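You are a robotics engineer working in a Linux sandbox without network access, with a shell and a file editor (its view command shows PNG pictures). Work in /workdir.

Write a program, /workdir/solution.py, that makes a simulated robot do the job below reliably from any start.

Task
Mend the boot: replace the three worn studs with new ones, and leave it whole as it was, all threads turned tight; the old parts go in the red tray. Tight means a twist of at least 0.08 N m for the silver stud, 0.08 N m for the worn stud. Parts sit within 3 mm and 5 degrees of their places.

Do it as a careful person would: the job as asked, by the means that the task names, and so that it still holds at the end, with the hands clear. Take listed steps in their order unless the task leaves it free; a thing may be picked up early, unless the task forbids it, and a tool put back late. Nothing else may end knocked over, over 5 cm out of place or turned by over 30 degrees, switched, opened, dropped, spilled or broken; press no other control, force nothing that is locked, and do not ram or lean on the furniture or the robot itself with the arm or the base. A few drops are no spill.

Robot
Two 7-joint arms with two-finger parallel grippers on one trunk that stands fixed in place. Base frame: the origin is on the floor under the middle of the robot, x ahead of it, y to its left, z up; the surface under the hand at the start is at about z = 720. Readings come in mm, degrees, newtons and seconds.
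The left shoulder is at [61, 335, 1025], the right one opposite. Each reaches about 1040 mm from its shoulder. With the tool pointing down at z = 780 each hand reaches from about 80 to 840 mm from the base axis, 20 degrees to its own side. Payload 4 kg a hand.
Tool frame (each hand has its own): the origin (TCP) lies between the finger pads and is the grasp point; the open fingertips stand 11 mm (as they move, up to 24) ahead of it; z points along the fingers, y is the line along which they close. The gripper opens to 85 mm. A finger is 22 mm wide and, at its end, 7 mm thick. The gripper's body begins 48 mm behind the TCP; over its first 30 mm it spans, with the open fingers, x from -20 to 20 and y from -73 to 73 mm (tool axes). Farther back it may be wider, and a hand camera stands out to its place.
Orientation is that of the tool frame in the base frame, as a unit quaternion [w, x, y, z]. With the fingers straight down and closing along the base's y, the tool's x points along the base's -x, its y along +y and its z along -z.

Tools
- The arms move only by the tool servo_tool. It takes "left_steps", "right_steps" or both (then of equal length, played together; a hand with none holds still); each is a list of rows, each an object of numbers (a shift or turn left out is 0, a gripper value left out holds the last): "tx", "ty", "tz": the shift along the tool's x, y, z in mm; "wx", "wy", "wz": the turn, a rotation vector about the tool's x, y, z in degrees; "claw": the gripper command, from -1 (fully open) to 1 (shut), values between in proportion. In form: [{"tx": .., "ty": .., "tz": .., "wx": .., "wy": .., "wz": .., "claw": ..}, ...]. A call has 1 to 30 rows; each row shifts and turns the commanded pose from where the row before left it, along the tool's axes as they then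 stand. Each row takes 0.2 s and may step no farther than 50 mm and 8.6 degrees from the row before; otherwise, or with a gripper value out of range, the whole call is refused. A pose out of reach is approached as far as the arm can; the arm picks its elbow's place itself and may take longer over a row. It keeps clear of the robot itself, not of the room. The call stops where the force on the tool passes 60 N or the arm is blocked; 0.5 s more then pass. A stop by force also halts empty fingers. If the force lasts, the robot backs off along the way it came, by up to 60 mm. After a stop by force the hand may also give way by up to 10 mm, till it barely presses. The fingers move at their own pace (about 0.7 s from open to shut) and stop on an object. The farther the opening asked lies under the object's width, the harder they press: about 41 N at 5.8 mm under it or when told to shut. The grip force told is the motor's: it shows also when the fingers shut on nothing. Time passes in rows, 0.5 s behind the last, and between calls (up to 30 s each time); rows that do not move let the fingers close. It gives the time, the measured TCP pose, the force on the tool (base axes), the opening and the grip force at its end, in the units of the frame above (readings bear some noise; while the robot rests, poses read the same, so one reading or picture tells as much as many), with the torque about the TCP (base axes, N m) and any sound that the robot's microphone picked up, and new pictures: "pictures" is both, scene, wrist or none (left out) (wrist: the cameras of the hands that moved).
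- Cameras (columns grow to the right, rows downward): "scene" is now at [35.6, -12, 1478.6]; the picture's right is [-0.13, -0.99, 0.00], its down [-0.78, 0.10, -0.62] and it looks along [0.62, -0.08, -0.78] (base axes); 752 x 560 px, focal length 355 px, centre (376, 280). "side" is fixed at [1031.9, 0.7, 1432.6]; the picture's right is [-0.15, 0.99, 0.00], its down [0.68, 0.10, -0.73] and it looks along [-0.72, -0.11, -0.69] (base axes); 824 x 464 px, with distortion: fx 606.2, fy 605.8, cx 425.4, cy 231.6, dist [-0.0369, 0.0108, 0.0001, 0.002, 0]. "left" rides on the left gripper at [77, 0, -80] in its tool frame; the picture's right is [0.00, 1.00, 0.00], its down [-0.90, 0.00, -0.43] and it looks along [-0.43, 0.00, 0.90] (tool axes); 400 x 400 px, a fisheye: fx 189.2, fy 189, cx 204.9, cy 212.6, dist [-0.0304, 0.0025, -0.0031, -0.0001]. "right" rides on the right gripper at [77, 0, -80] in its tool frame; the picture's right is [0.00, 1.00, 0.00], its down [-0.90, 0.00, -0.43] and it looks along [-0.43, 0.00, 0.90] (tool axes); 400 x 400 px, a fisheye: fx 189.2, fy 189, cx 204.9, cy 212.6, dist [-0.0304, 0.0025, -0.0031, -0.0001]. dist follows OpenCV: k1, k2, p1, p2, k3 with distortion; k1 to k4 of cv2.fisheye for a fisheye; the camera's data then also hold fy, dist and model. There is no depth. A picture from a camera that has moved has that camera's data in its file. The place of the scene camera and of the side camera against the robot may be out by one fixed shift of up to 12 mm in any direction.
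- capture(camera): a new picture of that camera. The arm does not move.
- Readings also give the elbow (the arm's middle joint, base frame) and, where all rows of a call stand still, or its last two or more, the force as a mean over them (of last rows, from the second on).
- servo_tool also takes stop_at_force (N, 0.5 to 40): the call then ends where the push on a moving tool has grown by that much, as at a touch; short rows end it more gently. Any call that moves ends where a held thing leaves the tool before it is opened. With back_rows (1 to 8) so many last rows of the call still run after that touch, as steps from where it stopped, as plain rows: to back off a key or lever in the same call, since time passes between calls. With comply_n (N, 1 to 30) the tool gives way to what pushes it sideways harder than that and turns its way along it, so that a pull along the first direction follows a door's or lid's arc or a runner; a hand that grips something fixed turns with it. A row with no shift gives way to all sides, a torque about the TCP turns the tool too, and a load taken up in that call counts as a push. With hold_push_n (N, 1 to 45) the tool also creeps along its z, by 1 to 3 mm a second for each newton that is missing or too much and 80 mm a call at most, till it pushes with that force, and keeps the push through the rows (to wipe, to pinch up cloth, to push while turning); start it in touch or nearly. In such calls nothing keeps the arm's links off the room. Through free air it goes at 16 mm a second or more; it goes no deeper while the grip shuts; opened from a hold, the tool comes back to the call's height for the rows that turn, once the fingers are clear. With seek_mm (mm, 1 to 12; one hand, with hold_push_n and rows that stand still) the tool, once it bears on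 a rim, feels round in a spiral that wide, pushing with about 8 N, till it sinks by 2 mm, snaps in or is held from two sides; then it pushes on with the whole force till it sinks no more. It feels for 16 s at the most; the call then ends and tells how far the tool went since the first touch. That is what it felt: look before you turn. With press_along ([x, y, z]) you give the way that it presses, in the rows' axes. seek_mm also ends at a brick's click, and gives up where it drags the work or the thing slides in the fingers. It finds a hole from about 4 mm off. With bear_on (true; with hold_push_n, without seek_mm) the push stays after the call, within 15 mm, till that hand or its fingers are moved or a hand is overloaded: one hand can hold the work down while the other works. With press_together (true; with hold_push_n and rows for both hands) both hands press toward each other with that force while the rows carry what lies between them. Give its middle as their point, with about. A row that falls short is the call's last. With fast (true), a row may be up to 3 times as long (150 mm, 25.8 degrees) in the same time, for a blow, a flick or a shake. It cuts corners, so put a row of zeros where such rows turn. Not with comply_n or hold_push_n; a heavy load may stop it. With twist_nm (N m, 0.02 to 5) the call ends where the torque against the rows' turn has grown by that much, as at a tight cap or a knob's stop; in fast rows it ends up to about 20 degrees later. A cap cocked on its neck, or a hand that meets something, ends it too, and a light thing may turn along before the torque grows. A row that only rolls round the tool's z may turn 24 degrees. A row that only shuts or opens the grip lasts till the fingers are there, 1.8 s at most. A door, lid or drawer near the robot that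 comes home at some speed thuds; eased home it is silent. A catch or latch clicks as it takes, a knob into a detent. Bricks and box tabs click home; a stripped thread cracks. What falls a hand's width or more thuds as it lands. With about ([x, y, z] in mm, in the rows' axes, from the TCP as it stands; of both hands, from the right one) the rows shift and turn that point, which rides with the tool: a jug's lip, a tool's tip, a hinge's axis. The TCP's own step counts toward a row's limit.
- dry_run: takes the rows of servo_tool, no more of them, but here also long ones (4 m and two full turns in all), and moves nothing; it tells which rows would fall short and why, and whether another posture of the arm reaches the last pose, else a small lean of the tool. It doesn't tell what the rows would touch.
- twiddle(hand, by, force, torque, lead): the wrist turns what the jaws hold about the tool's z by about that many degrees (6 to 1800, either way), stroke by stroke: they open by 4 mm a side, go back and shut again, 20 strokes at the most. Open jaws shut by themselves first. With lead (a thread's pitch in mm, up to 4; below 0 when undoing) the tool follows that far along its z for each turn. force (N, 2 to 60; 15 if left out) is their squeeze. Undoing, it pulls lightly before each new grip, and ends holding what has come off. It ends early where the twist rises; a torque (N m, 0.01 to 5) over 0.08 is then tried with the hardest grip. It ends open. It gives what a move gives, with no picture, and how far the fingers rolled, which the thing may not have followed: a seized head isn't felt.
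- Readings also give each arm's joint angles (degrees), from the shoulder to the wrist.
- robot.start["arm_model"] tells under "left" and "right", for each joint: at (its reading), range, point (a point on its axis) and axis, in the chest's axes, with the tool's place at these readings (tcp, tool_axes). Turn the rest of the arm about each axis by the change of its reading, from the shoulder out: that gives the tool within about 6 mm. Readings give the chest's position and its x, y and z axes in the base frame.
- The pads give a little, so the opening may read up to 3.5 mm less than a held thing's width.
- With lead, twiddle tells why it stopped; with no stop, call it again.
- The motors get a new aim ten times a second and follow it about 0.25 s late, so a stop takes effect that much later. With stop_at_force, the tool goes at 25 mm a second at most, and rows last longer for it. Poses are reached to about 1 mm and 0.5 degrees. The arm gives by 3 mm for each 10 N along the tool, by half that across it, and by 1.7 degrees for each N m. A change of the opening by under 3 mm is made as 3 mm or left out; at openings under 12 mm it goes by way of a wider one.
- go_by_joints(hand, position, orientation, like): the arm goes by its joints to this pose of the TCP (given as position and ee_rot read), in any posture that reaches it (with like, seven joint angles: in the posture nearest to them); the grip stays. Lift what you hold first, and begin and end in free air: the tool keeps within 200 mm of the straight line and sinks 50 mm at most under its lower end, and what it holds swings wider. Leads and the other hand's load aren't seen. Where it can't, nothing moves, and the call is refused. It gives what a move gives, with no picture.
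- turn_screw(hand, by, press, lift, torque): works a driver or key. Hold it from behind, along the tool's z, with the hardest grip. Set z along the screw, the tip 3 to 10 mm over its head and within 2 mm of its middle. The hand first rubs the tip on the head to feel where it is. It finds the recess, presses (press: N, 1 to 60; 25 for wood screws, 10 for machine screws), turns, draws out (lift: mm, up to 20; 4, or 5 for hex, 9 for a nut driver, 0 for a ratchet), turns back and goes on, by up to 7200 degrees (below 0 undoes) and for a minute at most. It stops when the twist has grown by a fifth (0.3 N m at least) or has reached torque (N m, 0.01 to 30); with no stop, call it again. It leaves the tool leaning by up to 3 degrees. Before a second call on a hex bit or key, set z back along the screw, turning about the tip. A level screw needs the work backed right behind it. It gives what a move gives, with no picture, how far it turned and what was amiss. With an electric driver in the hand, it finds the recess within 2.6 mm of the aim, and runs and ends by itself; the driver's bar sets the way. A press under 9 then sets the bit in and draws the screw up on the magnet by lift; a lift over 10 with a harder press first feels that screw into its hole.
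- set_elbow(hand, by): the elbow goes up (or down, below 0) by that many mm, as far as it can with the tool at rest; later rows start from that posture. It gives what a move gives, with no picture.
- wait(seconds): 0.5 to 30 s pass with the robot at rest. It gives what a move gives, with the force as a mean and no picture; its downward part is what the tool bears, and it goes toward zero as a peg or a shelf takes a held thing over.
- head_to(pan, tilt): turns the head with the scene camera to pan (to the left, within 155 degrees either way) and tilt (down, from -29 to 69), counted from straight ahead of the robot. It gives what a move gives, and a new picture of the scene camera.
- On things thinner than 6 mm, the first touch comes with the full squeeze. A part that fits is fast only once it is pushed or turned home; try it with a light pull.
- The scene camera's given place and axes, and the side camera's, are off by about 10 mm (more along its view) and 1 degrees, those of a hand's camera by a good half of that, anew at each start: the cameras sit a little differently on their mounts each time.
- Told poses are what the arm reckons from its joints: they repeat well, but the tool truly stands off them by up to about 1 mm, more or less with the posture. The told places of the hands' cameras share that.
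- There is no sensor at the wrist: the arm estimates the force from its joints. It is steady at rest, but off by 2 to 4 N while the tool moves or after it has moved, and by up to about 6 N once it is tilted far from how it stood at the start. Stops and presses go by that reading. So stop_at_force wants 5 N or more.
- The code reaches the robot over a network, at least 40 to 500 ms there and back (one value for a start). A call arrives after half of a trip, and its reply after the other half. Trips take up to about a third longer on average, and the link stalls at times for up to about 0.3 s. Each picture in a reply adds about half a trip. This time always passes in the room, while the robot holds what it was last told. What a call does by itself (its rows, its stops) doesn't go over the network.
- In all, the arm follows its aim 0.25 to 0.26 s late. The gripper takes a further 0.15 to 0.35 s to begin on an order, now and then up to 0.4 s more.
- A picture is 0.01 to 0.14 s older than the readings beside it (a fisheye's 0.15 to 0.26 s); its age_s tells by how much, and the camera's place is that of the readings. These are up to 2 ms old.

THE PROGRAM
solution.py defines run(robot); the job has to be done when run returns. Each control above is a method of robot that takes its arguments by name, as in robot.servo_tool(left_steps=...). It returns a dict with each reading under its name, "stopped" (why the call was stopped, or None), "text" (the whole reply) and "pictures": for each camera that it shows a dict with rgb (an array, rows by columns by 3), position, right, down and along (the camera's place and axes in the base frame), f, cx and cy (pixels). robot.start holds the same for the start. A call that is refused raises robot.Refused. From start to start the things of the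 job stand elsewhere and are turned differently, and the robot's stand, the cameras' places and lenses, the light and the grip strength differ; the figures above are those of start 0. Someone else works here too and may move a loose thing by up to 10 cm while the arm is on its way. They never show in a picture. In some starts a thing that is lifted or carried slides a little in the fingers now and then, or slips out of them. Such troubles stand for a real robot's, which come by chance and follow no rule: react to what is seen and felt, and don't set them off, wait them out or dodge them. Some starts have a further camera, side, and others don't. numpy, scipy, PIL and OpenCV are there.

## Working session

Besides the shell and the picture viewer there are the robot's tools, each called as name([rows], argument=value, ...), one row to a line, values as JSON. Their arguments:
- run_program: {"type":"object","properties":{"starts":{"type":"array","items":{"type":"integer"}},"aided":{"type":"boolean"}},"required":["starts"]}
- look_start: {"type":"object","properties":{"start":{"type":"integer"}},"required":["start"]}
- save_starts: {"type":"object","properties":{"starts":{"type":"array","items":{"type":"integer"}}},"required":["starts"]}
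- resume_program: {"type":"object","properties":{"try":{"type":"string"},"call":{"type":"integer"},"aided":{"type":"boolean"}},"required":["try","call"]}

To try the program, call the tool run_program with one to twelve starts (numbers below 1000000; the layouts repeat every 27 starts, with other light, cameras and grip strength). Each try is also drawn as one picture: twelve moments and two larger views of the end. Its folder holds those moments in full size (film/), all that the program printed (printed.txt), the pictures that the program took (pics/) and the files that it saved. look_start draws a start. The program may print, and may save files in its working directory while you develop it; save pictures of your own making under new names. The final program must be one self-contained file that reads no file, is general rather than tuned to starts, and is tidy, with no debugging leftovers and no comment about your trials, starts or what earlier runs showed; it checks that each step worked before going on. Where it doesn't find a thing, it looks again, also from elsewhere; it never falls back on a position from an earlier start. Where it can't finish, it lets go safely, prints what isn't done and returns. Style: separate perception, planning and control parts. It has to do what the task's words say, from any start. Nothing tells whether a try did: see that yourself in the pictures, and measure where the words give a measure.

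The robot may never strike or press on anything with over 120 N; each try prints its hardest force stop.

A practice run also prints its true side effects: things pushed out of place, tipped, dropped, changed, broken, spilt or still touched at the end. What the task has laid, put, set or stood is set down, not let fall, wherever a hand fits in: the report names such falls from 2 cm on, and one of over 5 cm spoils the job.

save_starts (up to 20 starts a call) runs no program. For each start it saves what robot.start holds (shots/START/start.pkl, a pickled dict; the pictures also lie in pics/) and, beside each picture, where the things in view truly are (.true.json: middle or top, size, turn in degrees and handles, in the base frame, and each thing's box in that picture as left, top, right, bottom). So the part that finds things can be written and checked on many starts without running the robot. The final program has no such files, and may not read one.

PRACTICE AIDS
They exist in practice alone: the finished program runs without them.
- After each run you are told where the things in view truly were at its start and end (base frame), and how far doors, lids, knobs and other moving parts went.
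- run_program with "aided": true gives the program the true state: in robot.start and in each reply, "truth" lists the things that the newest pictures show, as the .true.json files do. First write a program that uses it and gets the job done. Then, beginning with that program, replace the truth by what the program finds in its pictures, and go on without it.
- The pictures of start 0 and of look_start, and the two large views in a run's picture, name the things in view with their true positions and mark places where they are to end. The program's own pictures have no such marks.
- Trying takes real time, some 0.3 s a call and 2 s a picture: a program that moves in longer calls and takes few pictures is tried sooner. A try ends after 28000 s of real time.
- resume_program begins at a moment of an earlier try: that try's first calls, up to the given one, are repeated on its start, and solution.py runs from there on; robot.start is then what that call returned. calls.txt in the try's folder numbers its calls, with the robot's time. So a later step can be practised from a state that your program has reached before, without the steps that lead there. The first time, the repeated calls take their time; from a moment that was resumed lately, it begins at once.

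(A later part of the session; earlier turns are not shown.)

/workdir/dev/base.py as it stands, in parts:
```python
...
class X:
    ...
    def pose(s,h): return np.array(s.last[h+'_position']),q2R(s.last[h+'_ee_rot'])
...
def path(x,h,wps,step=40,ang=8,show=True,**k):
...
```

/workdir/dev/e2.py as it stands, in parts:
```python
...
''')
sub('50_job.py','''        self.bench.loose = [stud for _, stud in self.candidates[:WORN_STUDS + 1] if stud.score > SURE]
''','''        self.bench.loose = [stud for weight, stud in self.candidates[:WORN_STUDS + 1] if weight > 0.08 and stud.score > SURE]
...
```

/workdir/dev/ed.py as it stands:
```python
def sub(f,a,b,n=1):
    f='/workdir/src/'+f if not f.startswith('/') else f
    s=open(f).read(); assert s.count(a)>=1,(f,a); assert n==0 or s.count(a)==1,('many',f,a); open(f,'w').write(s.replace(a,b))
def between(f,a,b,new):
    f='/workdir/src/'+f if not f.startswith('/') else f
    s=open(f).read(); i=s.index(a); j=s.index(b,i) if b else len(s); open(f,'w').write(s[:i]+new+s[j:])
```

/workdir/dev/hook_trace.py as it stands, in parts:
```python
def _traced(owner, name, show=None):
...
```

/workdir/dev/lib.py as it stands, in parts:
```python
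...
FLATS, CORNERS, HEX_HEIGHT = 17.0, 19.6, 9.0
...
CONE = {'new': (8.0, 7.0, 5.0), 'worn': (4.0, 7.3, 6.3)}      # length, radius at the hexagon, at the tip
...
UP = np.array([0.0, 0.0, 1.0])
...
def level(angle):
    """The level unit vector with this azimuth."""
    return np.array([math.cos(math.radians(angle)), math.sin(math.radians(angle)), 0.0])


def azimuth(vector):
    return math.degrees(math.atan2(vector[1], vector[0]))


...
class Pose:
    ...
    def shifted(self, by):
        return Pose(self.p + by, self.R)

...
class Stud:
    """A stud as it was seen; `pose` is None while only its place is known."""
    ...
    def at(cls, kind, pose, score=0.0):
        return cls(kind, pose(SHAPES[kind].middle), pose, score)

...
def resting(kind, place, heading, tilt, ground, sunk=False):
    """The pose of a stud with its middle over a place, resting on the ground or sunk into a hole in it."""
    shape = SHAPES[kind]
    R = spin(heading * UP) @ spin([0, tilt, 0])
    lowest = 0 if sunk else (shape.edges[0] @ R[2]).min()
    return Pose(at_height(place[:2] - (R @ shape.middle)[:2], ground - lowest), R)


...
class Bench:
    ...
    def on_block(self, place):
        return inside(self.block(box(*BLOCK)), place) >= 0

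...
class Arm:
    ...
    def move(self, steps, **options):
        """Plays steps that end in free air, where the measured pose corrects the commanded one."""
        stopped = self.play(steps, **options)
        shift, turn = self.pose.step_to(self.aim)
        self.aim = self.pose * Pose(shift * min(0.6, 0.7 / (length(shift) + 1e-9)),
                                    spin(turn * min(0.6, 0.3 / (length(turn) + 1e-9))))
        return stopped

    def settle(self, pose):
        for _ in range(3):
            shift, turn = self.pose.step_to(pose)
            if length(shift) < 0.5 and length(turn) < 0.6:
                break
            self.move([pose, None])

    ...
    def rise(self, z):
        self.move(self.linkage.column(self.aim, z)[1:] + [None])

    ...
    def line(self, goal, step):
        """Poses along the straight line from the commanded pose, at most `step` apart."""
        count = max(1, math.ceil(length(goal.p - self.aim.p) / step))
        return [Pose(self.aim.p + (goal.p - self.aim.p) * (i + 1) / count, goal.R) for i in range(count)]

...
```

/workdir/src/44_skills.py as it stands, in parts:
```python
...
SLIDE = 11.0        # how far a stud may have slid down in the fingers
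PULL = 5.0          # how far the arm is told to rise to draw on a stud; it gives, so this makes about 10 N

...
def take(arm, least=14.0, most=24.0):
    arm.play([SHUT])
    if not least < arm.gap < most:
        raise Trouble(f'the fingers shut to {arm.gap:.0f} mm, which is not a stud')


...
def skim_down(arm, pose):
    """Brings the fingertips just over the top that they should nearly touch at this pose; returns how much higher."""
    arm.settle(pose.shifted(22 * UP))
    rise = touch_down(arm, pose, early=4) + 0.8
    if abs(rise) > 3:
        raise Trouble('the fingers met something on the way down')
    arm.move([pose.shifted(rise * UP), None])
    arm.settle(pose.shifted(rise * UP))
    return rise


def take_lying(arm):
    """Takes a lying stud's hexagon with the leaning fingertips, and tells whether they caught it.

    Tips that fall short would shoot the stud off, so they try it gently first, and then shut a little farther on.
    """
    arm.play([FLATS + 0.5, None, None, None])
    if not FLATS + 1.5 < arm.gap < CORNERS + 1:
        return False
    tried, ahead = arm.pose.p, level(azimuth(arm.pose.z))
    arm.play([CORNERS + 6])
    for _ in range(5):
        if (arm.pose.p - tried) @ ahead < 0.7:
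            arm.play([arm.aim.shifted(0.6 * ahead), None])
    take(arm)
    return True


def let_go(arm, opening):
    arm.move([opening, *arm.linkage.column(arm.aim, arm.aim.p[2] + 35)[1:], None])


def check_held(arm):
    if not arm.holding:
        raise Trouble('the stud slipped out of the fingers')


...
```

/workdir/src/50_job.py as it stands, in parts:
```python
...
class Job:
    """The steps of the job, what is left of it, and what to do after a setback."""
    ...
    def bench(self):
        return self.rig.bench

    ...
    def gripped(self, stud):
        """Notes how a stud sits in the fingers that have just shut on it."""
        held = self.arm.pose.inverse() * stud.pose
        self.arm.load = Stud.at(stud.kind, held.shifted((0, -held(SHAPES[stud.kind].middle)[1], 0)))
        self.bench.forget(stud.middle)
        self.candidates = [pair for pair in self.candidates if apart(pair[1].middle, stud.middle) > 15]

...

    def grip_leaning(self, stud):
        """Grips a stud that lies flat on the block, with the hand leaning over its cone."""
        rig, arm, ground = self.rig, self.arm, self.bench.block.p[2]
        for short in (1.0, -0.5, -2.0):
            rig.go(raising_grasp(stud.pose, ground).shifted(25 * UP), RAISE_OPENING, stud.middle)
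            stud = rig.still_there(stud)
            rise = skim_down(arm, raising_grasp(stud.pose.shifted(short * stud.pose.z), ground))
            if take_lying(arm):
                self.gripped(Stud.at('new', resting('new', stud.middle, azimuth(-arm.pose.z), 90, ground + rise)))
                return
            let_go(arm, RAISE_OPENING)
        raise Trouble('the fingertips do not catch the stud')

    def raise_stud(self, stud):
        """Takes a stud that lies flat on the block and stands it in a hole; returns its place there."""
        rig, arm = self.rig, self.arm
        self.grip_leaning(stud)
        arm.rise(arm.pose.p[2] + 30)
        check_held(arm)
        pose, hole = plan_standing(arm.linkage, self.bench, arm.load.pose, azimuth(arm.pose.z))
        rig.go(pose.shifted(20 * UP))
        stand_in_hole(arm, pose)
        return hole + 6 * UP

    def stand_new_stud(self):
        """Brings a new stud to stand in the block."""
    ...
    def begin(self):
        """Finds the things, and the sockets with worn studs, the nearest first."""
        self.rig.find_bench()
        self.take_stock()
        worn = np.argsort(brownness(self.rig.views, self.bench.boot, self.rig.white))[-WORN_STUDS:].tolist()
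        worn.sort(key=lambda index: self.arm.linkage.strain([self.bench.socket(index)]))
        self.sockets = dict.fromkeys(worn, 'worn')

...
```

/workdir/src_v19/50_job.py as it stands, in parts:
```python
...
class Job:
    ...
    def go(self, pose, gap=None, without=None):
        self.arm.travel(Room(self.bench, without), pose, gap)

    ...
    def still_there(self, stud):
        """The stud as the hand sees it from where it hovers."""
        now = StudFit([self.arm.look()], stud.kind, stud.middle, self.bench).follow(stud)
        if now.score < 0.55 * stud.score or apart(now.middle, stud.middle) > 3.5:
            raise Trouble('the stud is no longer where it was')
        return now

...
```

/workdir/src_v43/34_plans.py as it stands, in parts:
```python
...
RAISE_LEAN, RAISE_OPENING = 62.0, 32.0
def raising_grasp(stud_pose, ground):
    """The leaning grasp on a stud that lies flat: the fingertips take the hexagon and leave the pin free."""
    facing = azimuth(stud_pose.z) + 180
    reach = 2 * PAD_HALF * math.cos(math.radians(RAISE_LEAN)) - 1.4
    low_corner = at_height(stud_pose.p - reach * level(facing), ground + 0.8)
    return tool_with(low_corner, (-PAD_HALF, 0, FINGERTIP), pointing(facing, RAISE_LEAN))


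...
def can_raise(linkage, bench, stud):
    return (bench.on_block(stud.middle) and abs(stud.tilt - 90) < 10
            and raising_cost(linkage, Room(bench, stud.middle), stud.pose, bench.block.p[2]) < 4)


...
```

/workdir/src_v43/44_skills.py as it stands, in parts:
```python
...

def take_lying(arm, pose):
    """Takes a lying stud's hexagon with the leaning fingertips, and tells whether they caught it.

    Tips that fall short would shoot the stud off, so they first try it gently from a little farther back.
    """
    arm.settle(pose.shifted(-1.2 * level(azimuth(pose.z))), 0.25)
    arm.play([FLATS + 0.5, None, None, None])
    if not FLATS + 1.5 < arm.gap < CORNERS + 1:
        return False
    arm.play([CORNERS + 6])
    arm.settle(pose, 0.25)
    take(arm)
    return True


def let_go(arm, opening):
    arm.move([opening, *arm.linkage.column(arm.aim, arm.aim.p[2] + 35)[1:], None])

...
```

```bash
cd /workdir && python - <<'P'
import sys; sys.path.insert(0,'dev')
from ed import *
between('44_skills.py','def take_lying(','def let_go(','''def take_lying(arm, pose):
    """Takes a lying stud's hexagon with the leaning fingertips; returns how far from `pose` they have it.

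    Tips that fall short of the hexagon shoot the stud off, and tips that go too far cover its pin. So they first
    close round the cone and push the stud along by its shoulder, which brings that to a known place.
    """
    ahead = level(azimuth(pose.z))
    skim_down(arm, pose.shifted(-(OVERLAP + PUSH) * ahead))
    arm.move([2 * CONE['new'][1] + 1, None, *arm.line(arm.aim.shifted(2 * PUSH * ahead), 1.5), None])
    grasp = arm.pose.shifted(OVERLAP * ahead)
    arm.move([CORNERS + 7, None, grasp, None])
    arm.settle(grasp)
    take(arm)
    return arm.pose.p - pose.p


''')
sub('44_skills.py','''PULL = 5.0  ''','''OVERLAP = 5.7       # how far leaning fingertips go on from a lying stud's shoulder to take its hexagon
PUSH = 3.0          # how far the stud may be from where it was seen, and so how far they push it
PULL = 5.0  ''')
sub('44_skills.py','''    """Brings the fingertips just over the top that they should nearly touch at this pose; returns how much higher."""''','''    """Brings the fingertips just over the top that they should nearly touch at this pose."""''')
sub('44_skills.py','''    arm.settle(pose.shifted(rise * UP))
    return rise
''','''    arm.settle(pose.shifted(rise * UP))
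''')
between('50_job.py','    def grip_leaning(','        arm.rise(arm.pose.p[2] + 30)\n        check_held(arm)\n        pose, hole','''    def raise_stud(self, stud):
        """Takes a stud that lies flat on the block and stands it in a hole; returns its place there."""
        rig, arm, ground = self.rig, self.arm, self.bench.block.p[2]
        rig.go(raising_grasp(stud.pose, ground).shifted(25 * UP), RAISE_OPENING, stud.middle)
        stud = rig.still_there(stud)
        moved = take_lying(arm, raising_grasp(stud.pose, ground))
        self.gripped(Stud.at('new', resting('new', stud.middle, azimuth(-arm.pose.z), 90, ground).shifted(moved)))
''')
sub('34_plans.py','''    return (bench.on_block(stud.middle) and abs(stud.tilt - 90) < 10
''','''    return (all(bench.on_block(stud.middle + end * stud.pose.z) for end in (-16, 16)) and abs(stud.tilt - 90) < 10
''')
P
cat > dev/hook_stand3.py <<'P'
_traced(None, 'take_lying', lambda r, *a: r.round(1))
def _stand3(robot):
    job = Job(robot); job.begin()
    for i in range(3):
        try: job.stand_new_stud(); job.candidates = [c for c in job.candidates if not job.bench.on_block(c[1].middle)]
        except Trouble as t:
            print('Setback', t); break
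    L = _out
    for i, l in enumerate(L):
        if l.startswith(' > stand_in_hole'):
            v = []
            for k in L[i + 1:]:
                if k.startswith(('>>', '!!')): break
                if k.startswith('  = touch_down'): v.append(float(k.split()[-1]))
            print('flat', v[0], 'sinks', [round(v[0] - x, 1) for x in v[1:]])
_run = _stand3
P
./build.sh dev/hook_log.py dev/hook_trace.py dev/hook_stand3.py; awk 'length>120{print FILENAME":"FNR}' src/*.py; sed -n '/def raise_stud/,/def stand_new_stud/p' src/50_job.py
```

```text
    def raise_stud(self, stud):
        """Takes a stud that lies flat on the block and stands it in a hole; returns its place there."""
        rig, arm, ground = self.rig, self.arm, self.bench.block.p[2]
        rig.go(raising_grasp(stud.pose, ground).shifted(25 * UP), RAISE_OPENING, stud.middle)
        stud = rig.still_there(stud)
        moved = take_lying(arm, raising_grasp(stud.pose, ground))
        self.gripped(Stud.at('new', resting('new', stud.middle, azimuth(-arm.pose.z), 90, ground).shifted(moved)))
        arm.rise(arm.pose.p[2] + 30)
        check_held(arm)
        pose, hole = plan_standing(arm.linkage, self.bench, arm.load.pose, azimuth(arm.pose.z))
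        rig.go(pose.shifted(20 * UP))
        stand_in_hole(arm, pose)
        return hole + 6 * UP

    def stand_new_stud(self):
```

run_program(starts=[172,193,174,116,123,8,186,101], aided=true)

```text
start 172: the program ran to its end; ended at 184 s after 96 calls; force stops 0; side effects: none; picture: runs/049_start172/film.png
truly, at the start (base frame, mm): silver stud middle [532.0, -56.0, 737.0], turned 61.0 degrees; silver stud middle [686.0, 93.0, 858.0], turned -90.0 degrees; silver stud middle [634.0, -50.0, 858.0], turned -90.0 degrees; silver stud middle [757.0, 11.0, 737.0], turned 81.0 degrees; silver stud middle [576.0, -245.0, 737.0], turned -31.0 degrees; silver stud middle [693.0, -107.0, 858.0], turned -90.0 degrees; worn stud middle [644.0, 93.0, 856.0], turned -90.0 degrees; worn stud middle [693.0, -50.0, 856.0], turned -90.0 degrees; worn stud middle [641.0, -107.0, 856.0], turned -90.0 degrees; stud tray top [515.0, 155.0, 733.0], turned -90.0 degrees; red tray middle [515.0, 155.0, 740.0], turned -90.0 degrees; new rubber outsole middle [620.0, 320.0, 731.0], turned -180.0 degrees; blue football boot middle [665.0, -15.0, 790.0], turned -90.0 degrees; stud changing board middle [615.0, -15.0, 730.0], turned -90.0 degrees
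truly, at the end (base frame, mm): silver stud middle [490.0, -165.0, 747.0], turned -55.0 degrees; silver stud middle [686.0, 93.0, 858.0], turned -90.0 degrees; silver stud middle [634.0, -50.0, 858.0], turned -90.0 degrees; silver stud middle [757.0, 11.0, 737.0], turned 81.0 degrees; silver stud middle [671.0, -224.0, 737.0], turned 0.0 degrees; silver stud middle [693.0, -107.0, 858.0], turned -90.0 degrees; worn stud middle [644.0, 93.0, 856.0], turned -90.0 degrees; worn stud middle [693.0, -50.0, 856.0], turned -90.0 degrees; worn stud middle [641.0, -107.0, 856.0], turned -90.0 degrees; stud tray top [515.0, 155.0, 733.0], turned -90.0 degrees; stud changing board middle [615.0, -15.0, 730.0], turned -90.0 degrees; blue football boot middle [665.0, -15.0, 790.0], turned -90.0 degrees; lasted black shoe middle [515.0, 590.0, 786.0], turned -90.0 degrees; soling cradle middle [515.0, 590.0, 754.0], turned -90.0 degrees; red tray middle [515.0, 155.0, 740.0], turned -90.0 degrees; new rubber outsole middle [620.0, 320.0, 731.0], turned -180.0 degrees
Setback the new stud is not where it was seen
flat -0.3 sinks [3.0]

start 193: the program ran to its end; ended at 577 s after 281 calls; force stops 0; side effects: none; picture: runs/049_start193/film.png
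truly, at the start (base frame, mm): silver stud middle [520.0, -206.0, 737.0], turned 83.0 degrees; silver stud middle [686.0, 143.0, 858.0], turned -90.0 degrees; silver stud middle [634.0, 0.0, 858.0], turned -90.0 degrees; silver stud middle [767.0, 76.0, 737.0], turned -62.0 degrees; silver stud middle [624.0, -137.0, 737.0], turned -34.0 degrees; silver stud middle [693.0, -57.0, 858.0], turned -90.0 degrees; worn stud middle [644.0, 143.0, 856.0], turned -90.0 degrees; worn stud middle [693.0, 0.0, 856.0], turned -90.0 degrees; worn stud middle [641.0, -57.0, 856.0], turned -90.0 degrees; stud tray top [512.0, 72.0, 733.0], turned 127.0 degrees; red tray middle [512.0, 72.0, 740.0], turned 127.0 degrees; blue football boot middle [665.0, 35.0, 790.0], turned -90.0 degrees; stud changing board middle [615.0, 35.0, 730.0], turned -90.0 degrees
truly, at the end (base frame, mm): silver stud middle [490.0, -115.0, 747.0], turned 116.0 degrees; silver stud middle [686.0, 143.0, 858.0], turned -90.0 degrees; silver stud middle [634.0, 0.0, 858.0], turned -90.0 degrees; silver stud middle [515.0, -140.0, 749.0], turned -140.0 degrees; silver stud middle [490.0, -65.0, 747.0], turned 108.0 degrees; silver stud middle [693.0, -57.0, 858.0], turned -90.0 degrees; worn stud middle [644.0, 143.0, 856.0], turned -90.0 degrees; worn stud middle [693.0, 0.0, 856.0], turned -90.0 degrees; worn stud middle [641.0, -57.0, 856.0], turned -90.0 degrees; stud tray top [512.0, 72.0, 733.0], turned 127.0 degrees; stud changing board middle [615.0, 35.0, 730.0], turned -90.0 degrees; red tray middle [512.0, 72.0, 740.0], turned 127.0 degrees; blue football boot middle [665.0, 35.0, 790.0], turned -90.0 degrees
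Setback the new stud will not stand in the block
flat -1.0 sinks [2.8]
flat -0.8 sinks [2.6]

start 174: the program ran to its end; ended at 367 s after 207 calls; force stops 0; side effects: none; picture: runs/049_start174/film.png
truly, at the start (base frame, mm): silver stud middle [745.0, -187.0, 737.0], turned -156.0 degrees; silver stud middle [686.0, 93.0, 858.0], turned -90.0 degrees; silver stud middle [634.0, -50.0, 858.0], turned -90.0 degrees; silver stud middle [452.0, -111.0, 737.0], turned -72.0 degrees; silver stud middle [549.0, 37.0, 737.0], turned 156.0 degrees; silver stud middle [693.0, -107.0, 858.0], turned -90.0 degrees; worn stud middle [644.0, 93.0, 856.0], turned -90.0 degrees; worn stud middle [693.0, -50.0, 856.0], turned -90.0 degrees; worn stud middle [641.0, -107.0, 856.0], turned -90.0 degrees; stud tray top [515.0, 155.0, 733.0], turned -90.0 degrees; red tray middle [515.0, 155.0, 740.0], turned -90.0 degrees; blue football boot middle [665.0, -15.0, 790.0], turned -90.0 degrees
truly, at the end (base frame, mm): silver stud middle [745.0, -187.0, 737.0], turned -156.0 degrees; silver stud middle [686.0, 93.0, 858.0], turned -90.0 degrees; silver stud middle [634.0, -50.0, 858.0], turned -90.0 degrees; silver stud middle [516.0, -140.0, 749.0], turned 140.0 degrees; silver stud middle [490.0, -165.0, 747.0], turned 110.0 degrees; silver stud middle [693.0, -107.0, 858.0], turned -90.0 degrees; worn stud middle [644.0, 93.0, 856.0], turned -90.0 degrees; worn stud middle [693.0, -50.0, 856.0], turned -90.0 degrees; worn stud middle [641.0, -107.0, 856.0], turned -90.0 degrees; stud tray top [515.0, 155.0, 733.0], turned -90.0 degrees; stud changing board middle [615.0, -15.0, 730.0], turned -90.0 degrees; blue football boot middle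 [665.0, -15.0, 790.0], turned -90.0 degrees; lasted black shoe middle [515.0, 590.0, 786.0], turned -90.0 degrees; soling cradle middle [515.0, 590.0, 754.0], turned -90.0 degrees; red tray middle [515.0, 155.0, 740.0], turned -90.0 degrees; new rubber outsole middle [620.0, 320.0, 731.0], turned -180.0 degrees
Setback the new stud will not stand in the block
flat -1.2 sinks [2.2]

start 116: the program ran to its end; ended at 428 s after 215 calls; force stops 0; side effects: none; picture: runs/049_start116/film.png
truly, at the start (base frame, mm): silver stud middle [479.0, -267.0, 738.0], turned -77.0 degrees; silver stud middle [686.0, 93.0, 858.0], turned -90.0 degrees; silver stud middle [634.0, -50.0, 858.0], turned -90.0 degrees; silver stud middle [758.0, -164.0, 737.0], turned 150.0 degrees; silver stud middle [478.0, -58.0, 738.0], turned -8.0 degrees; silver stud middle [693.0, -107.0, 858.0], turned -90.0 degrees; worn stud middle [644.0, 93.0, 856.0], turned -90.0 degrees; worn stud middle [693.0, -50.0, 856.0], turned -90.0 degrees; worn stud middle [641.0, -107.0, 856.0], turned -90.0 degrees; stud tray top [515.0, 155.0, 733.0], turned -90.0 degrees; red tray middle [515.0, 155.0, 740.0], turned -90.0 degrees; blue football boot middle [665.0, -15.0, 790.0], turned -90.0 degrees; stud changing board middle [615.0, -15.0, 730.0], turned -90.0 degrees; new rubber outsole middle [620.0, 320.0, 731.0], turned -180.0 degrees
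truly, at the end (base frame, mm): silver stud middle [479.0, -267.0, 738.0], turned -77.0 degrees; silver stud middle [686.0, 93.0, 858.0], turned -90.0 degrees; silver stud middle [634.0, -50.0, 858.0], turned -90.0 degrees; silver stud middle [513.0, -140.0, 749.0], turned -131.0 degrees; silver stud middle [490.0, -164.0, 747.0], turned -60.0 degrees; silver stud middle [693.0, -107.0, 858.0], turned -90.0 degrees; worn stud middle [644.0, 93.0, 856.0], turned -90.0 degrees; worn stud middle [693.0, -50.0, 856.0], turned -90.0 degrees; worn stud middle [641.0, -107.0, 856.0], turned -90.0 degrees; stud tray top [515.0, 155.0, 733.0], turned -90.0 degrees; stud changing board middle [615.0, -15.0, 730.0], turned -90.0 degrees; blue football boot middle [665.0, -15.0, 790.0], turned -90.0 degrees; lasted black shoe middle [515.0, 590.0, 786.0], turned -90.0 degrees; soling cradle middle [515.0, 590.0, 754.0], turned -90.0 degrees; red tray middle [515.0, 155.0, 740.0], turned -90.0 degrees; new rubber outsole middle [620.0, 320.0, 731.0], turned -180.0 degrees
Setback the new stud will not stand in the block
flat -0.2 sinks [3.0]

start 123: the program ran to its end; ended at 311 s after 166 calls; force stops 0; side effects: none; picture: runs/049_start123/film.png
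truly, at the start (base frame, mm): silver stud middle [629.0, -235.0, 737.0], turned 140.0 degrees; silver stud middle [834.0, -207.0, 858.0], turned -135.0 degrees; silver stud middle [696.0, -272.0, 858.0], turned -135.0 degrees; silver stud middle [677.0, -440.0, 737.0], turned -54.0 degrees; silver stud middle [721.0, -423.0, 737.0], turned 171.0 degrees; silver stud middle [697.0, -354.0, 858.0], turned -135.0 degrees; worn stud middle [804.0, -177.0, 856.0], turned -135.0 degrees; worn stud middle [738.0, -313.0, 856.0], turned -135.0 degrees; worn stud middle [660.0, -317.0, 856.0], turned -135.0 degrees; stud tray top [711.0, -94.0, 733.0], turned -133.0 degrees
truly, at the end (base frame, mm): silver stud middle [513.0, -250.0, 747.0], turned -85.0 degrees; silver stud middle [834.0, -207.0, 858.0], turned -135.0 degrees; silver stud middle [696.0, -272.0, 858.0], turned -135.0 degrees; silver stud middle [583.0, -251.0, 747.0], turned 102.0 degrees; silver stud middle [337.0, -280.0, 722.0], turned -177.0 degrees; silver stud middle [697.0, -354.0, 858.0], turned -135.0 degrees; worn stud middle [804.0, -177.0, 856.0], turned -135.0 degrees; worn stud middle [738.0, -313.0, 856.0], turned -135.0 degrees; worn stud middle [660.0, -317.0, 856.0], turned -135.0 degrees; stud tray top [711.0, -94.0, 733.0], turned -133.0 degrees; stud changing board middle [707.0, -233.0, 730.0], turned -135.0 degrees; blue football boot middle [742.0, -269.0, 790.0], turned -135.0 degrees; red tray middle [711.0, -94.0, 740.0], turned -133.0 degrees
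Setback the stud slipped out of the fingers
flat -0.8 sinks [0.0, 0.4, 2.6]
flat 0.8 sinks [4.0]

start 8: the program ran to its end; ended at 410 s after 214 calls; force stops 0; side effects: none; picture: runs/049_start8/film.png
truly, at the start (base frame, mm): silver stud middle [479.0, -266.0, 738.0], turned -77.0 degrees; silver stud middle [686.0, 93.0, 858.0], turned -90.0 degrees; silver stud middle [634.0, -50.0, 858.0], turned -90.0 degrees; silver stud middle [758.0, -164.0, 737.0], turned 150.0 degrees; silver stud middle [478.0, -58.0, 738.0], turned -8.0 degrees; silver stud middle [693.0, -107.0, 858.0], turned -90.0 degrees; worn stud middle [644.0, 93.0, 856.0], turned -90.0 degrees; worn stud middle [693.0, -50.0, 856.0], turned -90.0 degrees; worn stud middle [641.0, -107.0, 856.0], turned -90.0 degrees; stud tray top [515.0, 155.0, 733.0], turned -90.0 degrees; red tray middle [515.0, 155.0, 740.0], turned -90.0 degrees; blue football boot middle [665.0, -15.0, 790.0], turned -90.0 degrees; stud changing board middle [615.0, -15.0, 730.0], turned -90.0 degrees; new rubber outsole middle [620.0, 320.0, 731.0], turned -180.0 degrees
truly, at the end (base frame, mm): silver stud middle [490.0, -115.0, 747.0], turned 120.0 degrees; silver stud middle [686.0, 93.0, 858.0], turned -90.0 degrees; silver stud middle [634.0, -50.0, 858.0], turned -90.0 degrees; silver stud middle [540.0, -215.0, 747.0], turned 119.0 degrees; silver stud middle [490.0, -165.0, 747.0], turned -58.0 degrees; silver stud middle [693.0, -107.0, 858.0], turned -90.0 degrees; worn stud middle [644.0, 93.0, 856.0], turned -90.0 degrees; worn stud middle [693.0, -50.0, 856.0], turned -90.0 degrees; worn stud middle [641.0, -107.0, 856.0], turned -90.0 degrees; stud tray top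 [515.0, 155.0, 733.0], turned -90.0 degrees; stud changing board middle [615.0, -15.0, 730.0], turned -90.0 degrees; blue football boot middle [665.0, -15.0, 790.0], turned -90.0 degrees; lasted black shoe middle [515.0, 590.0, 786.0], turned -90.0 degrees; soling cradle middle [515.0, 590.0, 754.0], turned -90.0 degrees; red tray middle [515.0, 155.0, 740.0], turned -90.0 degrees; new rubber outsole middle [620.0, 320.0, 731.0], turned -180.0 degrees
flat 0.8 sinks [4.2]
flat 0.4 sinks [3.7]
flat -1.0 sinks [2.5]

start 186: the program ran to its end; ended at 322 s after 143 calls; force stops 0; side effects: none; picture: runs/049_start186/film.png
truly, at the start (base frame, mm): silver stud middle [759.0, -442.0, 737.0], turned 75.0 degrees; silver stud middle [564.0, -543.0, 858.0], turned 90.0 degrees; silver stud middle [616.0, -400.0, 858.0], turned 90.0 degrees; silver stud middle [679.0, -281.0, 737.0], turned -90.0 degrees; silver stud middle [492.0, -330.0, 737.0], turned -41.0 degrees; silver stud middle [557.0, -343.0, 858.0], turned 90.0 degrees; worn stud middle [606.0, -543.0, 856.0], turned 90.0 degrees; worn stud middle [557.0, -400.0, 856.0], turned 90.0 degrees; worn stud middle [609.0, -343.0, 856.0], turned 90.0 degrees; stud tray top [724.0, -543.0, 733.0], turned -157.0 degrees; blue football boot middle [585.0, -435.0, 790.0], turned 90.0 degrees
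truly, at the end (base frame, mm): silver stud middle [760.0, -285.0, 747.0], turned -93.0 degrees; silver stud middle [564.0, -543.0, 858.0], turned 90.0 degrees; silver stud middle [616.0, -400.0, 858.0], turned 90.0 degrees; silver stud middle [759.0, -336.0, 747.0], turned -92.0 degrees; silver stud middle [525.0, -275.0, 737.0], turned 34.0 degrees; silver stud middle [557.0, -343.0, 858.0], turned 90.0 degrees; worn stud middle [606.0, -543.0, 856.0], turned 90.0 degrees; worn stud middle [557.0, -400.0, 856.0], turned 90.0 degrees; worn stud middle [609.0, -343.0, 856.0], turned 90.0 degrees; stud tray top [724.0, -543.0, 733.0], turned -157.0 degrees; blue football boot middle [585.0, -435.0, 790.0], turned 90.0 degrees; stud changing board middle [635.0, -435.0, 730.0], turned 90.0 degrees; red tray middle [724.0, -543.0, 740.0], turned -157.0 degrees
Setback the stud is no longer where it was
flat -0.7 sinks [2.8]
flat -0.0 sinks [3.5]

start 101: the program ran to its end; ended at 401 s after 219 calls; force stops 0; side effects: none; picture: runs/049_start101/film.png
truly, at the start (base frame, mm): silver stud middle [583.0, -102.0, 737.0], turned 63.0 degrees; silver stud middle [686.0, 93.0, 858.0], turned -90.0 degrees; silver stud middle [634.0, -50.0, 858.0], turned -90.0 degrees; silver stud middle [813.0, -140.0, 728.0], turned -1.0 degrees; silver stud middle [581.0, -155.0, 737.0], turned 37.0 degrees; silver stud middle [693.0, -107.0, 858.0], turned -90.0 degrees; worn stud middle [644.0, 93.0, 856.0], turned -90.0 degrees; worn stud middle [693.0, -50.0, 856.0], turned -90.0 degrees; worn stud middle [641.0, -107.0, 856.0], turned -90.0 degrees; stud tray top [504.0, 14.0, 733.0], turned -123.0 degrees; red tray middle [504.0, 14.0,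 740.0], turned -123.0 degrees; blue football boot middle [665.0, -15.0, 790.0], turned -90.0 degrees
truly, at the end (base frame, mm): silver stud middle [490.0, -165.0, 747.0], turned 108.0 degrees; silver stud middle [686.0, 93.0, 858.0], turned -90.0 degrees; silver stud middle [634.0, -50.0, 858.0], turned -90.0 degrees; silver stud middle [540.0, -214.0, 747.0], turned -61.0 degrees; silver stud middle [491.0, -114.0, 747.0], turned 118.0 degrees; silver stud middle [693.0, -107.0, 858.0], turned -90.0 degrees; worn stud middle [644.0, 93.0, 856.0], turned -90.0 degrees; worn stud middle [693.0, -50.0, 856.0], turned -90.0 degrees; worn stud middle [641.0, -107.0, 856.0], turned -90.0 degrees; stud tray top [504.0, 14.0, 733.0], turned -123.0 degrees; stud changing board middle [615.0, -15.0, 730.0], turned -90.0 degrees; red tray middle [504.0, 14.0, 740.0], turned -123.0 degrees; blue football boot middle [665.0, -15.0, 790.0], turned -90.0 degrees; lasted black shoe middle [515.0, 590.0, 786.0], turned -90.0 degrees; soling cradle middle [515.0, 590.0, 754.0], turned -90.0 degrees; new rubber outsole middle [620.0, 320.0, 731.0], turned -180.0 degrees
flat -0.6 sinks [2.7]
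flat -0.8 sinks [2.3]
flat -0.9 sinks [2.6]
```

```bash
cd /workdir && tail -32 runs/049_start123/trace.txt | cut -c1-210; for s in 8 101; do grep -n -B14 -A3 "= take_lying" runs/049_start$s/trace.txt | grep -v "^--" | cut -c1-120 | sed 's/Mz.* g / g /; s/ J .*//' | head -40; done
```

```text
  . servo r 4  t 270.2 [577.3, -240.9, 802.1] F [1.0, 0.0, -1.9] Mz -0.08 g 32.4 J [12, 50, -22, 90, 53, 61, 47]  
>> examine new
  . servo r 10  t 273.1 [571.1, -275.0, 806.6] F [0.6, 1.1, -1.1] Mz -0.01 g 36.4 J [-10, 47, -28, 90, 27, 50, 35]  
  . servo r 16  t 277.1 [564.9, -234.4, 806.3] F [0.4, -0.8, -0.5] Mz -0.06 g 36.4 J [11, 43, 1, 91, -1, 46, -57]  
  = fit_block (array([ 529.2, -270.5,  740.6]), -135.2, array([-6.1, -1.5, -4.6,  0. ,  0.2, -0. ]))
  = fit_loose_stud new [ 582.3 -253.   746.6] h49 t0 s1.34
  = examine new [ 582.3 -253.   746.6] h49 t0 s1.34
>> stand_new_stud
>> examine new
  . servo r 19  t 283.1 [720.5, -424.9, 820.1] F [-1.4, 0.9, -1.8] Mz 0.09 g 36.4 J [-4, 61, 12, 47, -11, 73, -75]  
  . servo r 7  t 285.4 [719.9, -424.5, 820.8] F [0.2, 0.5, 0.4] Mz 0.05 g 36.4 J [-7, 61, 4, 48, -4, 72, -38]  
  . servo r 25  t 291.3 [720.7, -484.8, 796.0] F [0.0, 0.5, -1.1] Mz 0.03 g 36.4 J [-20, 66, -22, 43, 21, 73, 96]  
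  = fit_loose_stud new [ 719.5 -424.3  737.3] h170 t90 s1.28
  = examine new [ 719.5 -424.3  737.3] h170 t90 s1.28
>> pick
  = plan_pick (np.float64(7.7), '[ 723.9 -425.9  755.6] f-25 lean10', 35)
  = plan_pick None
  . servo r 23  t 298.6 [723.5, -425.9, 786.0] F [-0.1, 1.4, -0.3] Mz 0.07 g 36.4 J [-10, 76, -4, 20, 1, 93, -16]  
>> still_there
  = follow new [ 719.4 -424.   737.1] h172 t90 s1.06
 > descend
  . servo r 7 {'stop_at_force': 14} t 300.9 [724.0, -426.0, 759.4] F [-0.6, 0.3, 1.8] Mz 0.08 g 36.4 J [-10, 78, -4, 20, 1, 91, -16]  
  . servo r 2  t 301.9 [723.8, -426.1, 758.2] F [-0.4, 0.8, 1.5] Mz 0.04 g 36.4 J [-10, 78, -4, 21, 1, 91, -16]  
  . servo r 2  t 302.9 [724.1, -426.1, 755.5] F [0.0, 0.9, 1.6] Mz -0.02 g 36.4 J [-10, 78, -4, 21, 1, 91, -16]  
  . servo r 1  t 304.3 [724.2, -425.9, 755.8] F [0.3, 1.2, 1.5] Mz -0.04 g 20.8 J [-10, 78, -4, 21, 1, 91, -16]  
  = held grip (array([-1.3,  0.1, 19.3]), 91) thought (array([-1.6,  0. , 19.1]), 90)
  . servo r 3  t 305.6 [723.8, -426.0, 785.7] F [-0.6, -0.7, 0.3] Mz 0.09 g 20.8 J [-10, 77, -4, 19, 1, 94, -16]  
>> lay_on_block
  = plan_laying [ 511.9 -283.3  767.6] f85 lean10
  . servo r 27  t 311.1 [512.5, -282.3, 881.3] F [-0.4, -0.1, -1.1] Mz 0.11 g 0.0 J [-5, 35, -27, 96, 28, 59, 51] stopped in row 23 (right hand): the held thing left the tool; the commanded pose is now the meas
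!! lay_on_block the stud slipped out of the fingers
!! stand_new_stud the stud slipped out of the fingers
106-  = follow new [ 514.5 -141.6  750.1] h122 t94 s1.27
107-  . servo r 2  t 170.4 [499.5, -118.2, 785.8] F [-0.5, -1.5, 1.1]  g 31.7
108-  . servo r 2  t 171.5 [499.2, -118.4, 784.6] F [-1.1, -1.5, 0.8]  g 31.7
109-  . servo r 2  t 172.6 [499.2, -118.4, 784.7] F [-0.9, -1.5, 0.7]  g 31.7
110-  . servo r 5 {'stop_at_force': 12} t 174.2 [499.8, -118.2, 767.2] F [-1.1, -1.3, 0.6]  g 31.7
111-  . servo r 18 {'stop_at_force': 6.0} t 176.9 [499.7, -118.5, 762.0] F [-1.6, -1.7, 1.0]  g 31.7
112-  = touch_down -1.2
113-  . servo r 2  t 177.9 [500.0, -118.4, 762.5] F [-1.2, -1.4, -0.2]  g 31.7
114-  . servo r 8  t 180.6 [503.7, -123.4, 762.9] F [-1.2, 0.7, 0.5]  g 14.5
115-  . servo r 4  t 182.5 [506.4, -129.0, 762.5] F [-1.0, -0.7, -0.3]  g 26.4
116-  . servo r 2  t 183.7 [506.4, -128.8, 762.5] F [-1.0, -0.6, -0.3]  g 26.4
117-  . servo r 2  t 184.7 [506.5, -127.9, 762.4] F [-2.0, -0.1, -0.2]  g 26.4
118-  . servo r 2  t 185.8 [506.5, -127.9, 762.4] F [-1.7, -0.2, -0.2]  g 26.4
119-  . servo r 1  t 187.1 [506.3, -127.8, 763.7] F [-1.6, -0.9, 0.0]  g 19.1
120:  = take_lying [ 1.9 -2.2  0.5]
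121-  = held grip (array([-3.7, -0.4, 24.1]), 91) thought (array([-2.7,  0. , 23. ]), 90)
122-  . servo r 3  t 188.6 [507.1, -128.1, 794.6] F [-1.5, -1.1, 0.6]  g 19.1
123-  = plan_standing [ 497.6 -177.   771.4] f-58 lean28
181-  . servo r 2  t 261.9 [529.6, -213.5, 784.5] F [0.2, 1.2, 1.4]  g 31.7
182-  . servo r 2  t 263.0 [529.6, -213.7, 784.7] F [0.8, 1.3, 1.4]  g 31.7
183-  . servo r 2  t 264.0 [529.3, -213.3, 785.3] F [0.0, 2.0, 0.9]  g 31.7
184-  . servo r 5 {'stop_at_force': 12} t 265.7 [529.2, -213.0, 766.8] F [1.7, 0.3, 1.6]  g 31.7
185-  . servo r 18 {'stop_at_force': 6.0} t 268.3 [529.6, -213.4, 762.3] F [1.7, 1.7, 2.5]  g 31.7
186-  = touch_down -0.9
187-  . servo r 2  t 269.4 [529.1, -213.2, 763.4] F [1.0, 1.5, 2.1]  g 31.7
188-  . servo r 2  t 270.5 [529.4, -213.2, 763.4] F [0.8, 1.2, 1.1]  g 31.7
189-  . servo r 8  t 273.1 [526.4, -208.7, 763.2] F [2.2, -0.3, 0.9]  g 14.9
190-  . servo r 4  t 275.2 [523.3, -203.3, 762.9] F [0.7, 0.5, 1.4]  g 26.7
191-  . servo r 2  t 276.3 [523.3, -203.4, 762.9] F [0.6, 0.2, 1.4]  g 26.7
192-  . servo r 2  t 277.4 [523.3, -203.4, 762.9] F [0.7, 0.6, 1.4]  g 26.7
193-  . servo r 2  t 278.5 [523.3, -203.4, 762.9] F [0.7, 0.5, 1.4]  g 26.7
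194-  . servo r 1  t 279.8 [523.9, -203.8, 763.1] F [1.4, 1.2, 0.7]  g 19.1
195:  = take_lying [-1.3  2.2 -0.1]
196-  = held grip (array([-3.5,  0.7, 23.4]), 92) thought (array([-2.8,  0. , 23. ]), 90)
197-  . servo r 3  t 281.3 [523.7, -203.3, 793.7] F [1.7, 0.7, 1.5]  g 19.1
198-  = plan_standing [ 483.8 -104.4  771.4] f120 lean28
251-  . servo r 25  t 364.7 [526.5, -209.6, 787.1] F [1.3, 1.7, 1.9]  g 31.7
252->> still_there
253-  = follow new [ 517.3 -193.1  749.9] h-61 t91 s1.27
254-  . servo r 2  t 366.1 [530.2, -216.9, 785.0] F [1.6, 0.9, 0.9]  g 31.7
77-  . servo r 2  t 135.2 [525.8, -212.8, 785.4] F [1.8, -2.6, 2.8]  g 32.4
78-  . servo r 2  t 136.1 [525.8, -212.9, 785.6] F [1.8, -2.6, 2.9]  g 32.4
79-  . servo r 2  t 137.1 [525.8, -212.8, 785.5] F [1.8, -2.6, 2.9]  g 32.4
80-  . servo r 5 {'stop_at_force': 12} t 138.7 [526.8, -213.3, 766.6] F [0.5, -2.2, 2.9]  g 32.4
81-  . servo r 18 {'stop_at_force': 6.0} t 141.2 [526.5, -213.1, 761.5] F [1.3, -2.1, 4.4]  g 32.4
82-  = touch_down -1.5
83-  . servo r 2  t 142.1 [525.8, -213.0, 762.5] F [1.0, -2.1, 2.1]  g 32.4
84-  . servo r 2  t 143.1 [525.9, -212.9, 762.5] F [0.9, -2.2, 2.2]  g 32.4
85-  . servo r 2  t 144.1 [526.5, -212.8, 762.6] F [0.6, -2.5, 2.2]  g 32.4
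86-  . servo r 7  t 146.4 [524.7, -207.2, 762.6] F [1.9, -3.2, 3.1]  g 15.2
87-  . servo r 4  t 148.2 [522.7, -201.8, 762.0] F [0.7, -2.7, 1.7]  g 26.5
88-  . servo r 2  t 149.2 [522.7, -201.8, 761.9] F [0.6, -2.6, 1.6]  g 26.5
89-  . servo r 2  t 150.2 [522.7, -201.8, 762.9] F [1.0, -3.1, 2.0]  g 26.5
90-  . servo r 1  t 151.3 [522.7, -201.8, 762.9] F [0.9, -3.5, 2.4]  g 19.1
91:  = take_lying [-0.9  2.9 -0.1]
92-  = held grip (array([-3.6,  0.2, 23. ]), 91) thought (array([-2.9, -0. , 23. ]), 90)
93-  . servo r 3  t 152.6 [523.3, -200.8, 793.2] F [1.3, -2.2, 2.5]  g 19.1
94-  = plan_standing [ 487.1 -151.9  771.2] f109 lean28
182-  = follow new [ 517.2 -190.3  749.9] h-62 t89 s1.29
183-  . servo r 2  t 259.9 [530.1, -215.0, 785.1] F [1.0, -1.5, 3.1]  g 32.0
184-  . servo r 5 {'stop_at_force': 12} t 261.5 [530.4, -214.8, 766.8] F [2.2, -2.7, 2.5]  g 32.0
185-  . servo r 18 {'stop_at_force': 6.0} t 264.0 [530.8, -214.8, 761.7] F [2.0, -2.3, 4.0]  g 32.0
186-  = touch_down -1.3
187-  . servo r 2  t 264.9 [529.6, -214.4, 762.6] F [1.8, -2.6, 1.9]  g 32.0
188-  . servo r 2  t 265.9 [529.6, -214.4, 762.6] F [1.7, -2.7, 1.9]  g 32.0
189-  . servo r 2  t 266.9 [530.7, -214.8, 762.8] F [1.1, -2.7, 3.1]  g 32.0
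190-  . servo r 2  t 267.9 [530.7, -214.8, 762.8] F [1.1, -2.7, 3.1]  g 32.0
191-  . servo r 8  t 270.6 [527.0, -209.0, 762.3] F [2.1, -2.0, 2.8]  g 15.2
192-  . servo r 4  t 272.4 [524.1, -203.3, 762.2] F [3.0, -2.8, 3.2]  g 26.5
193-  . servo r 2  t 273.4 [524.0, -203.4, 762.2] F [3.0, -2.7, 3.2]  g 26.5
194-  . servo r 2  t 274.4 [524.4, -204.1, 762.2] F [1.0, -2.4, 2.6]  g 26.5
195-  . servo r 1  t 275.7 [524.4, -204.2, 762.2] F [1.0, -2.4, 2.7]  g 19.1
196:  = take_lying [-1.8  2.7 -0.8]
197-  = held grip (array([-3. , -0.6, 22.7]), 91) thought (array([-3., -0., 23.]), 90)
198-  . servo r 2  t 276.8 [524.7, -204.3, 792.6] F [1.7, -2.5, 2.1]  g 19.1
199-  = plan_standing [ 484.9 -102.8  771.2] f118 lean28
256->> still_there
257-  = follow new [ 517.8 -190.   749.8] h-61 t91 s1.35
258-  . servo r 2  t 359.4 [531.6, -214.3, 785.0] F [2.2, -1.6, 1.5]  g 31.5
259-  . servo r 5 {'stop_at_force': 12} t 361.0 [531.6, -213.6, 767.0] F [1.0, -0.9, 3.0]  g 31.5
```

```bash
cd /workdir && cat dev/hook_drop.py | head -60; ls -d runs/*start152; grep -h "held thing left" runs/*/trace.txt | wc -l; for f in runs/*/trace.txt; do grep -H -B3 "held thing left" $f | grep -v "^--" | grep -E "held thing left" | sed 's/runs.//; s/.trace.txt//; s/F \[.*stopped in/ /; s/(right.*//; s/(left.*//' ; done
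```

```text
# ---- dev only: lets a stud fall on purpose, to try the recovery; ends after the first socket
import random
class _Over(BaseException): pass
_plan = {}
_tr2 = Arm.travel
def _trav2(s, room, goal, gap=None):
    if not _plan:
        r = random.Random(str(SPY.start['right_position'])); k = r.random()
        _plan.update(kind='worn' if k < 0.6 else 'new', share=r.choice([0.05, 0.25, 0.4, 0.6, 0.8]) if k < 0.6 else r.choice([0.6, 0.8, 0.9, 1.0]), done=False)
    if s.load and not _plan['done'] and s.load.kind == _plan['kind'] and (s.load.kind == 'worn' or SPY.tag == 'examine' and goal.p[2] > 880):
        _plan['done'] = True
        poses = [p for leg in s.linkage.route(room, s.aim, goal, s.gap) for p in leg]
        d = np.cumsum([length(a.p - b.p) + 1e-3 for a, b in zip([s.aim] + poses, poses)])
        n = int(np.searchsorted(d, _plan['share'] * d[-1] - 1e-6)) + 1
        s.play(poses[:n] + [None]); at = s.pose.p.round()
        s.play([30, None, None]); s.play([SHUT])
        note('## dropped', _plan, at); print('dropped', _plan['kind'], at)
        raise Trouble('the stud slipped out of the fingers')
    _tr2(s, room, goal, gap)
Arm.travel = _trav2
_ch = Job.chores
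def _chores(s):
    if _plan.get('done') and not s.strays and (_plan['kind'] == 'worn' or 'done' in s.sockets.values()): raise _Over
    return _ch(s)
Job.chores = _chores
_w = Job.work
def _work(s):
    try: _w(s)
    except _Over: s.take_stock(); s.rig.park(s.arm)
Job.work = _work
runs/027_start152
27
015_start3:  . servo r 11  t 432.2 [733.3, -310.2, 791.9]   row 10 
016_start69:  . servo r 16  t 817.4 [664.5, -130.9, 943.1]   row 10 
019_start58:  . servo r 15  t 764.2 [602.8, -58.6, 917.4]   row 10 
019_start58:  . servo l 7  t 1485.9 [725.3, 60.2, 925.7]   row 5 
019_start64:  . servo r 13  t 101.2 [525.9, -93.9, 792.4]   row 7 
020_start13:  . servo r 15  t 1006.5 [578.2, -115.6, 919.0]   row 10 
020_start22:  . servo r 14  t 751.8 [501.9, -325.3, 791.1]   row 8 
021_start24:  . servo r 24  t 277.9 [610.0, -405.4, 926.5]   row 15 
021_start28:  . servo r 19  t 1085.6 [540.4, -214.1, 827.2]   row 15 
021_start45:  . servo r 28  t 295.8 [598.6, -518.7, 927.4]   row 6 
021_start45:  . servo r 24  t 745.8 [749.1, -279.6, 791.2]   row 17 
021_start61:  . servo r 21  t 1019.8 [584.3, -320.7, 830.1]   row 14 
021_start83:  . servo r 3  t 284.4 [598.6, 79.1, 782.8]   row 3 
021_start83:  . servo r 21  t 954.5 [500.5, -177.5, 791.1]   row 11 
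021_start96:  . servo r 27  t 287.6 [769.4, -238.4, 912.6]   row 13 
021_start96:  . servo r 27  t 479.9 [766.7, -210.3, 911.7]   row 8 
022_start107:  . servo r 18  t 933.9 [511.0, -29.4, 791.3]   row 12 
022_start111:  . servo r 14  t 164.8 [755.8, -341.1, 790.9]   row 11 
023_start114:  . servo r 14  t 158.6 [725.8, -293.5, 791.7]   row 4 
023_start118:  . servo r 24  t 283.1 [517.0, 28.0, 913.5]   row 13 
024_start13:  . servo r 29  t 445.1 [663.3, -57.1, 947.1]   row 13 
029_start22:  . servo l 27  t 198.4 [544.9, -302.6, 901.2]   row 12 
029_start22:  . servo r 14  t 1015.6 [510.5, -382.8, 791.5]   row 4 
032_start22:  . servo r 14  t 512.0 [540.7, -317.3, 790.1]   row 14 
032_start3:  . servo r 3  t 299.3 [656.7, -417.7, 778.2]   row 3 
032_start3:  . servo r 1  t 840.1 [670.6, -547.3, 767.2]   row 1 
049_start123:  . servo r 27  t 311.1 [512.5, -282.3, 881.3]   row 23 
```

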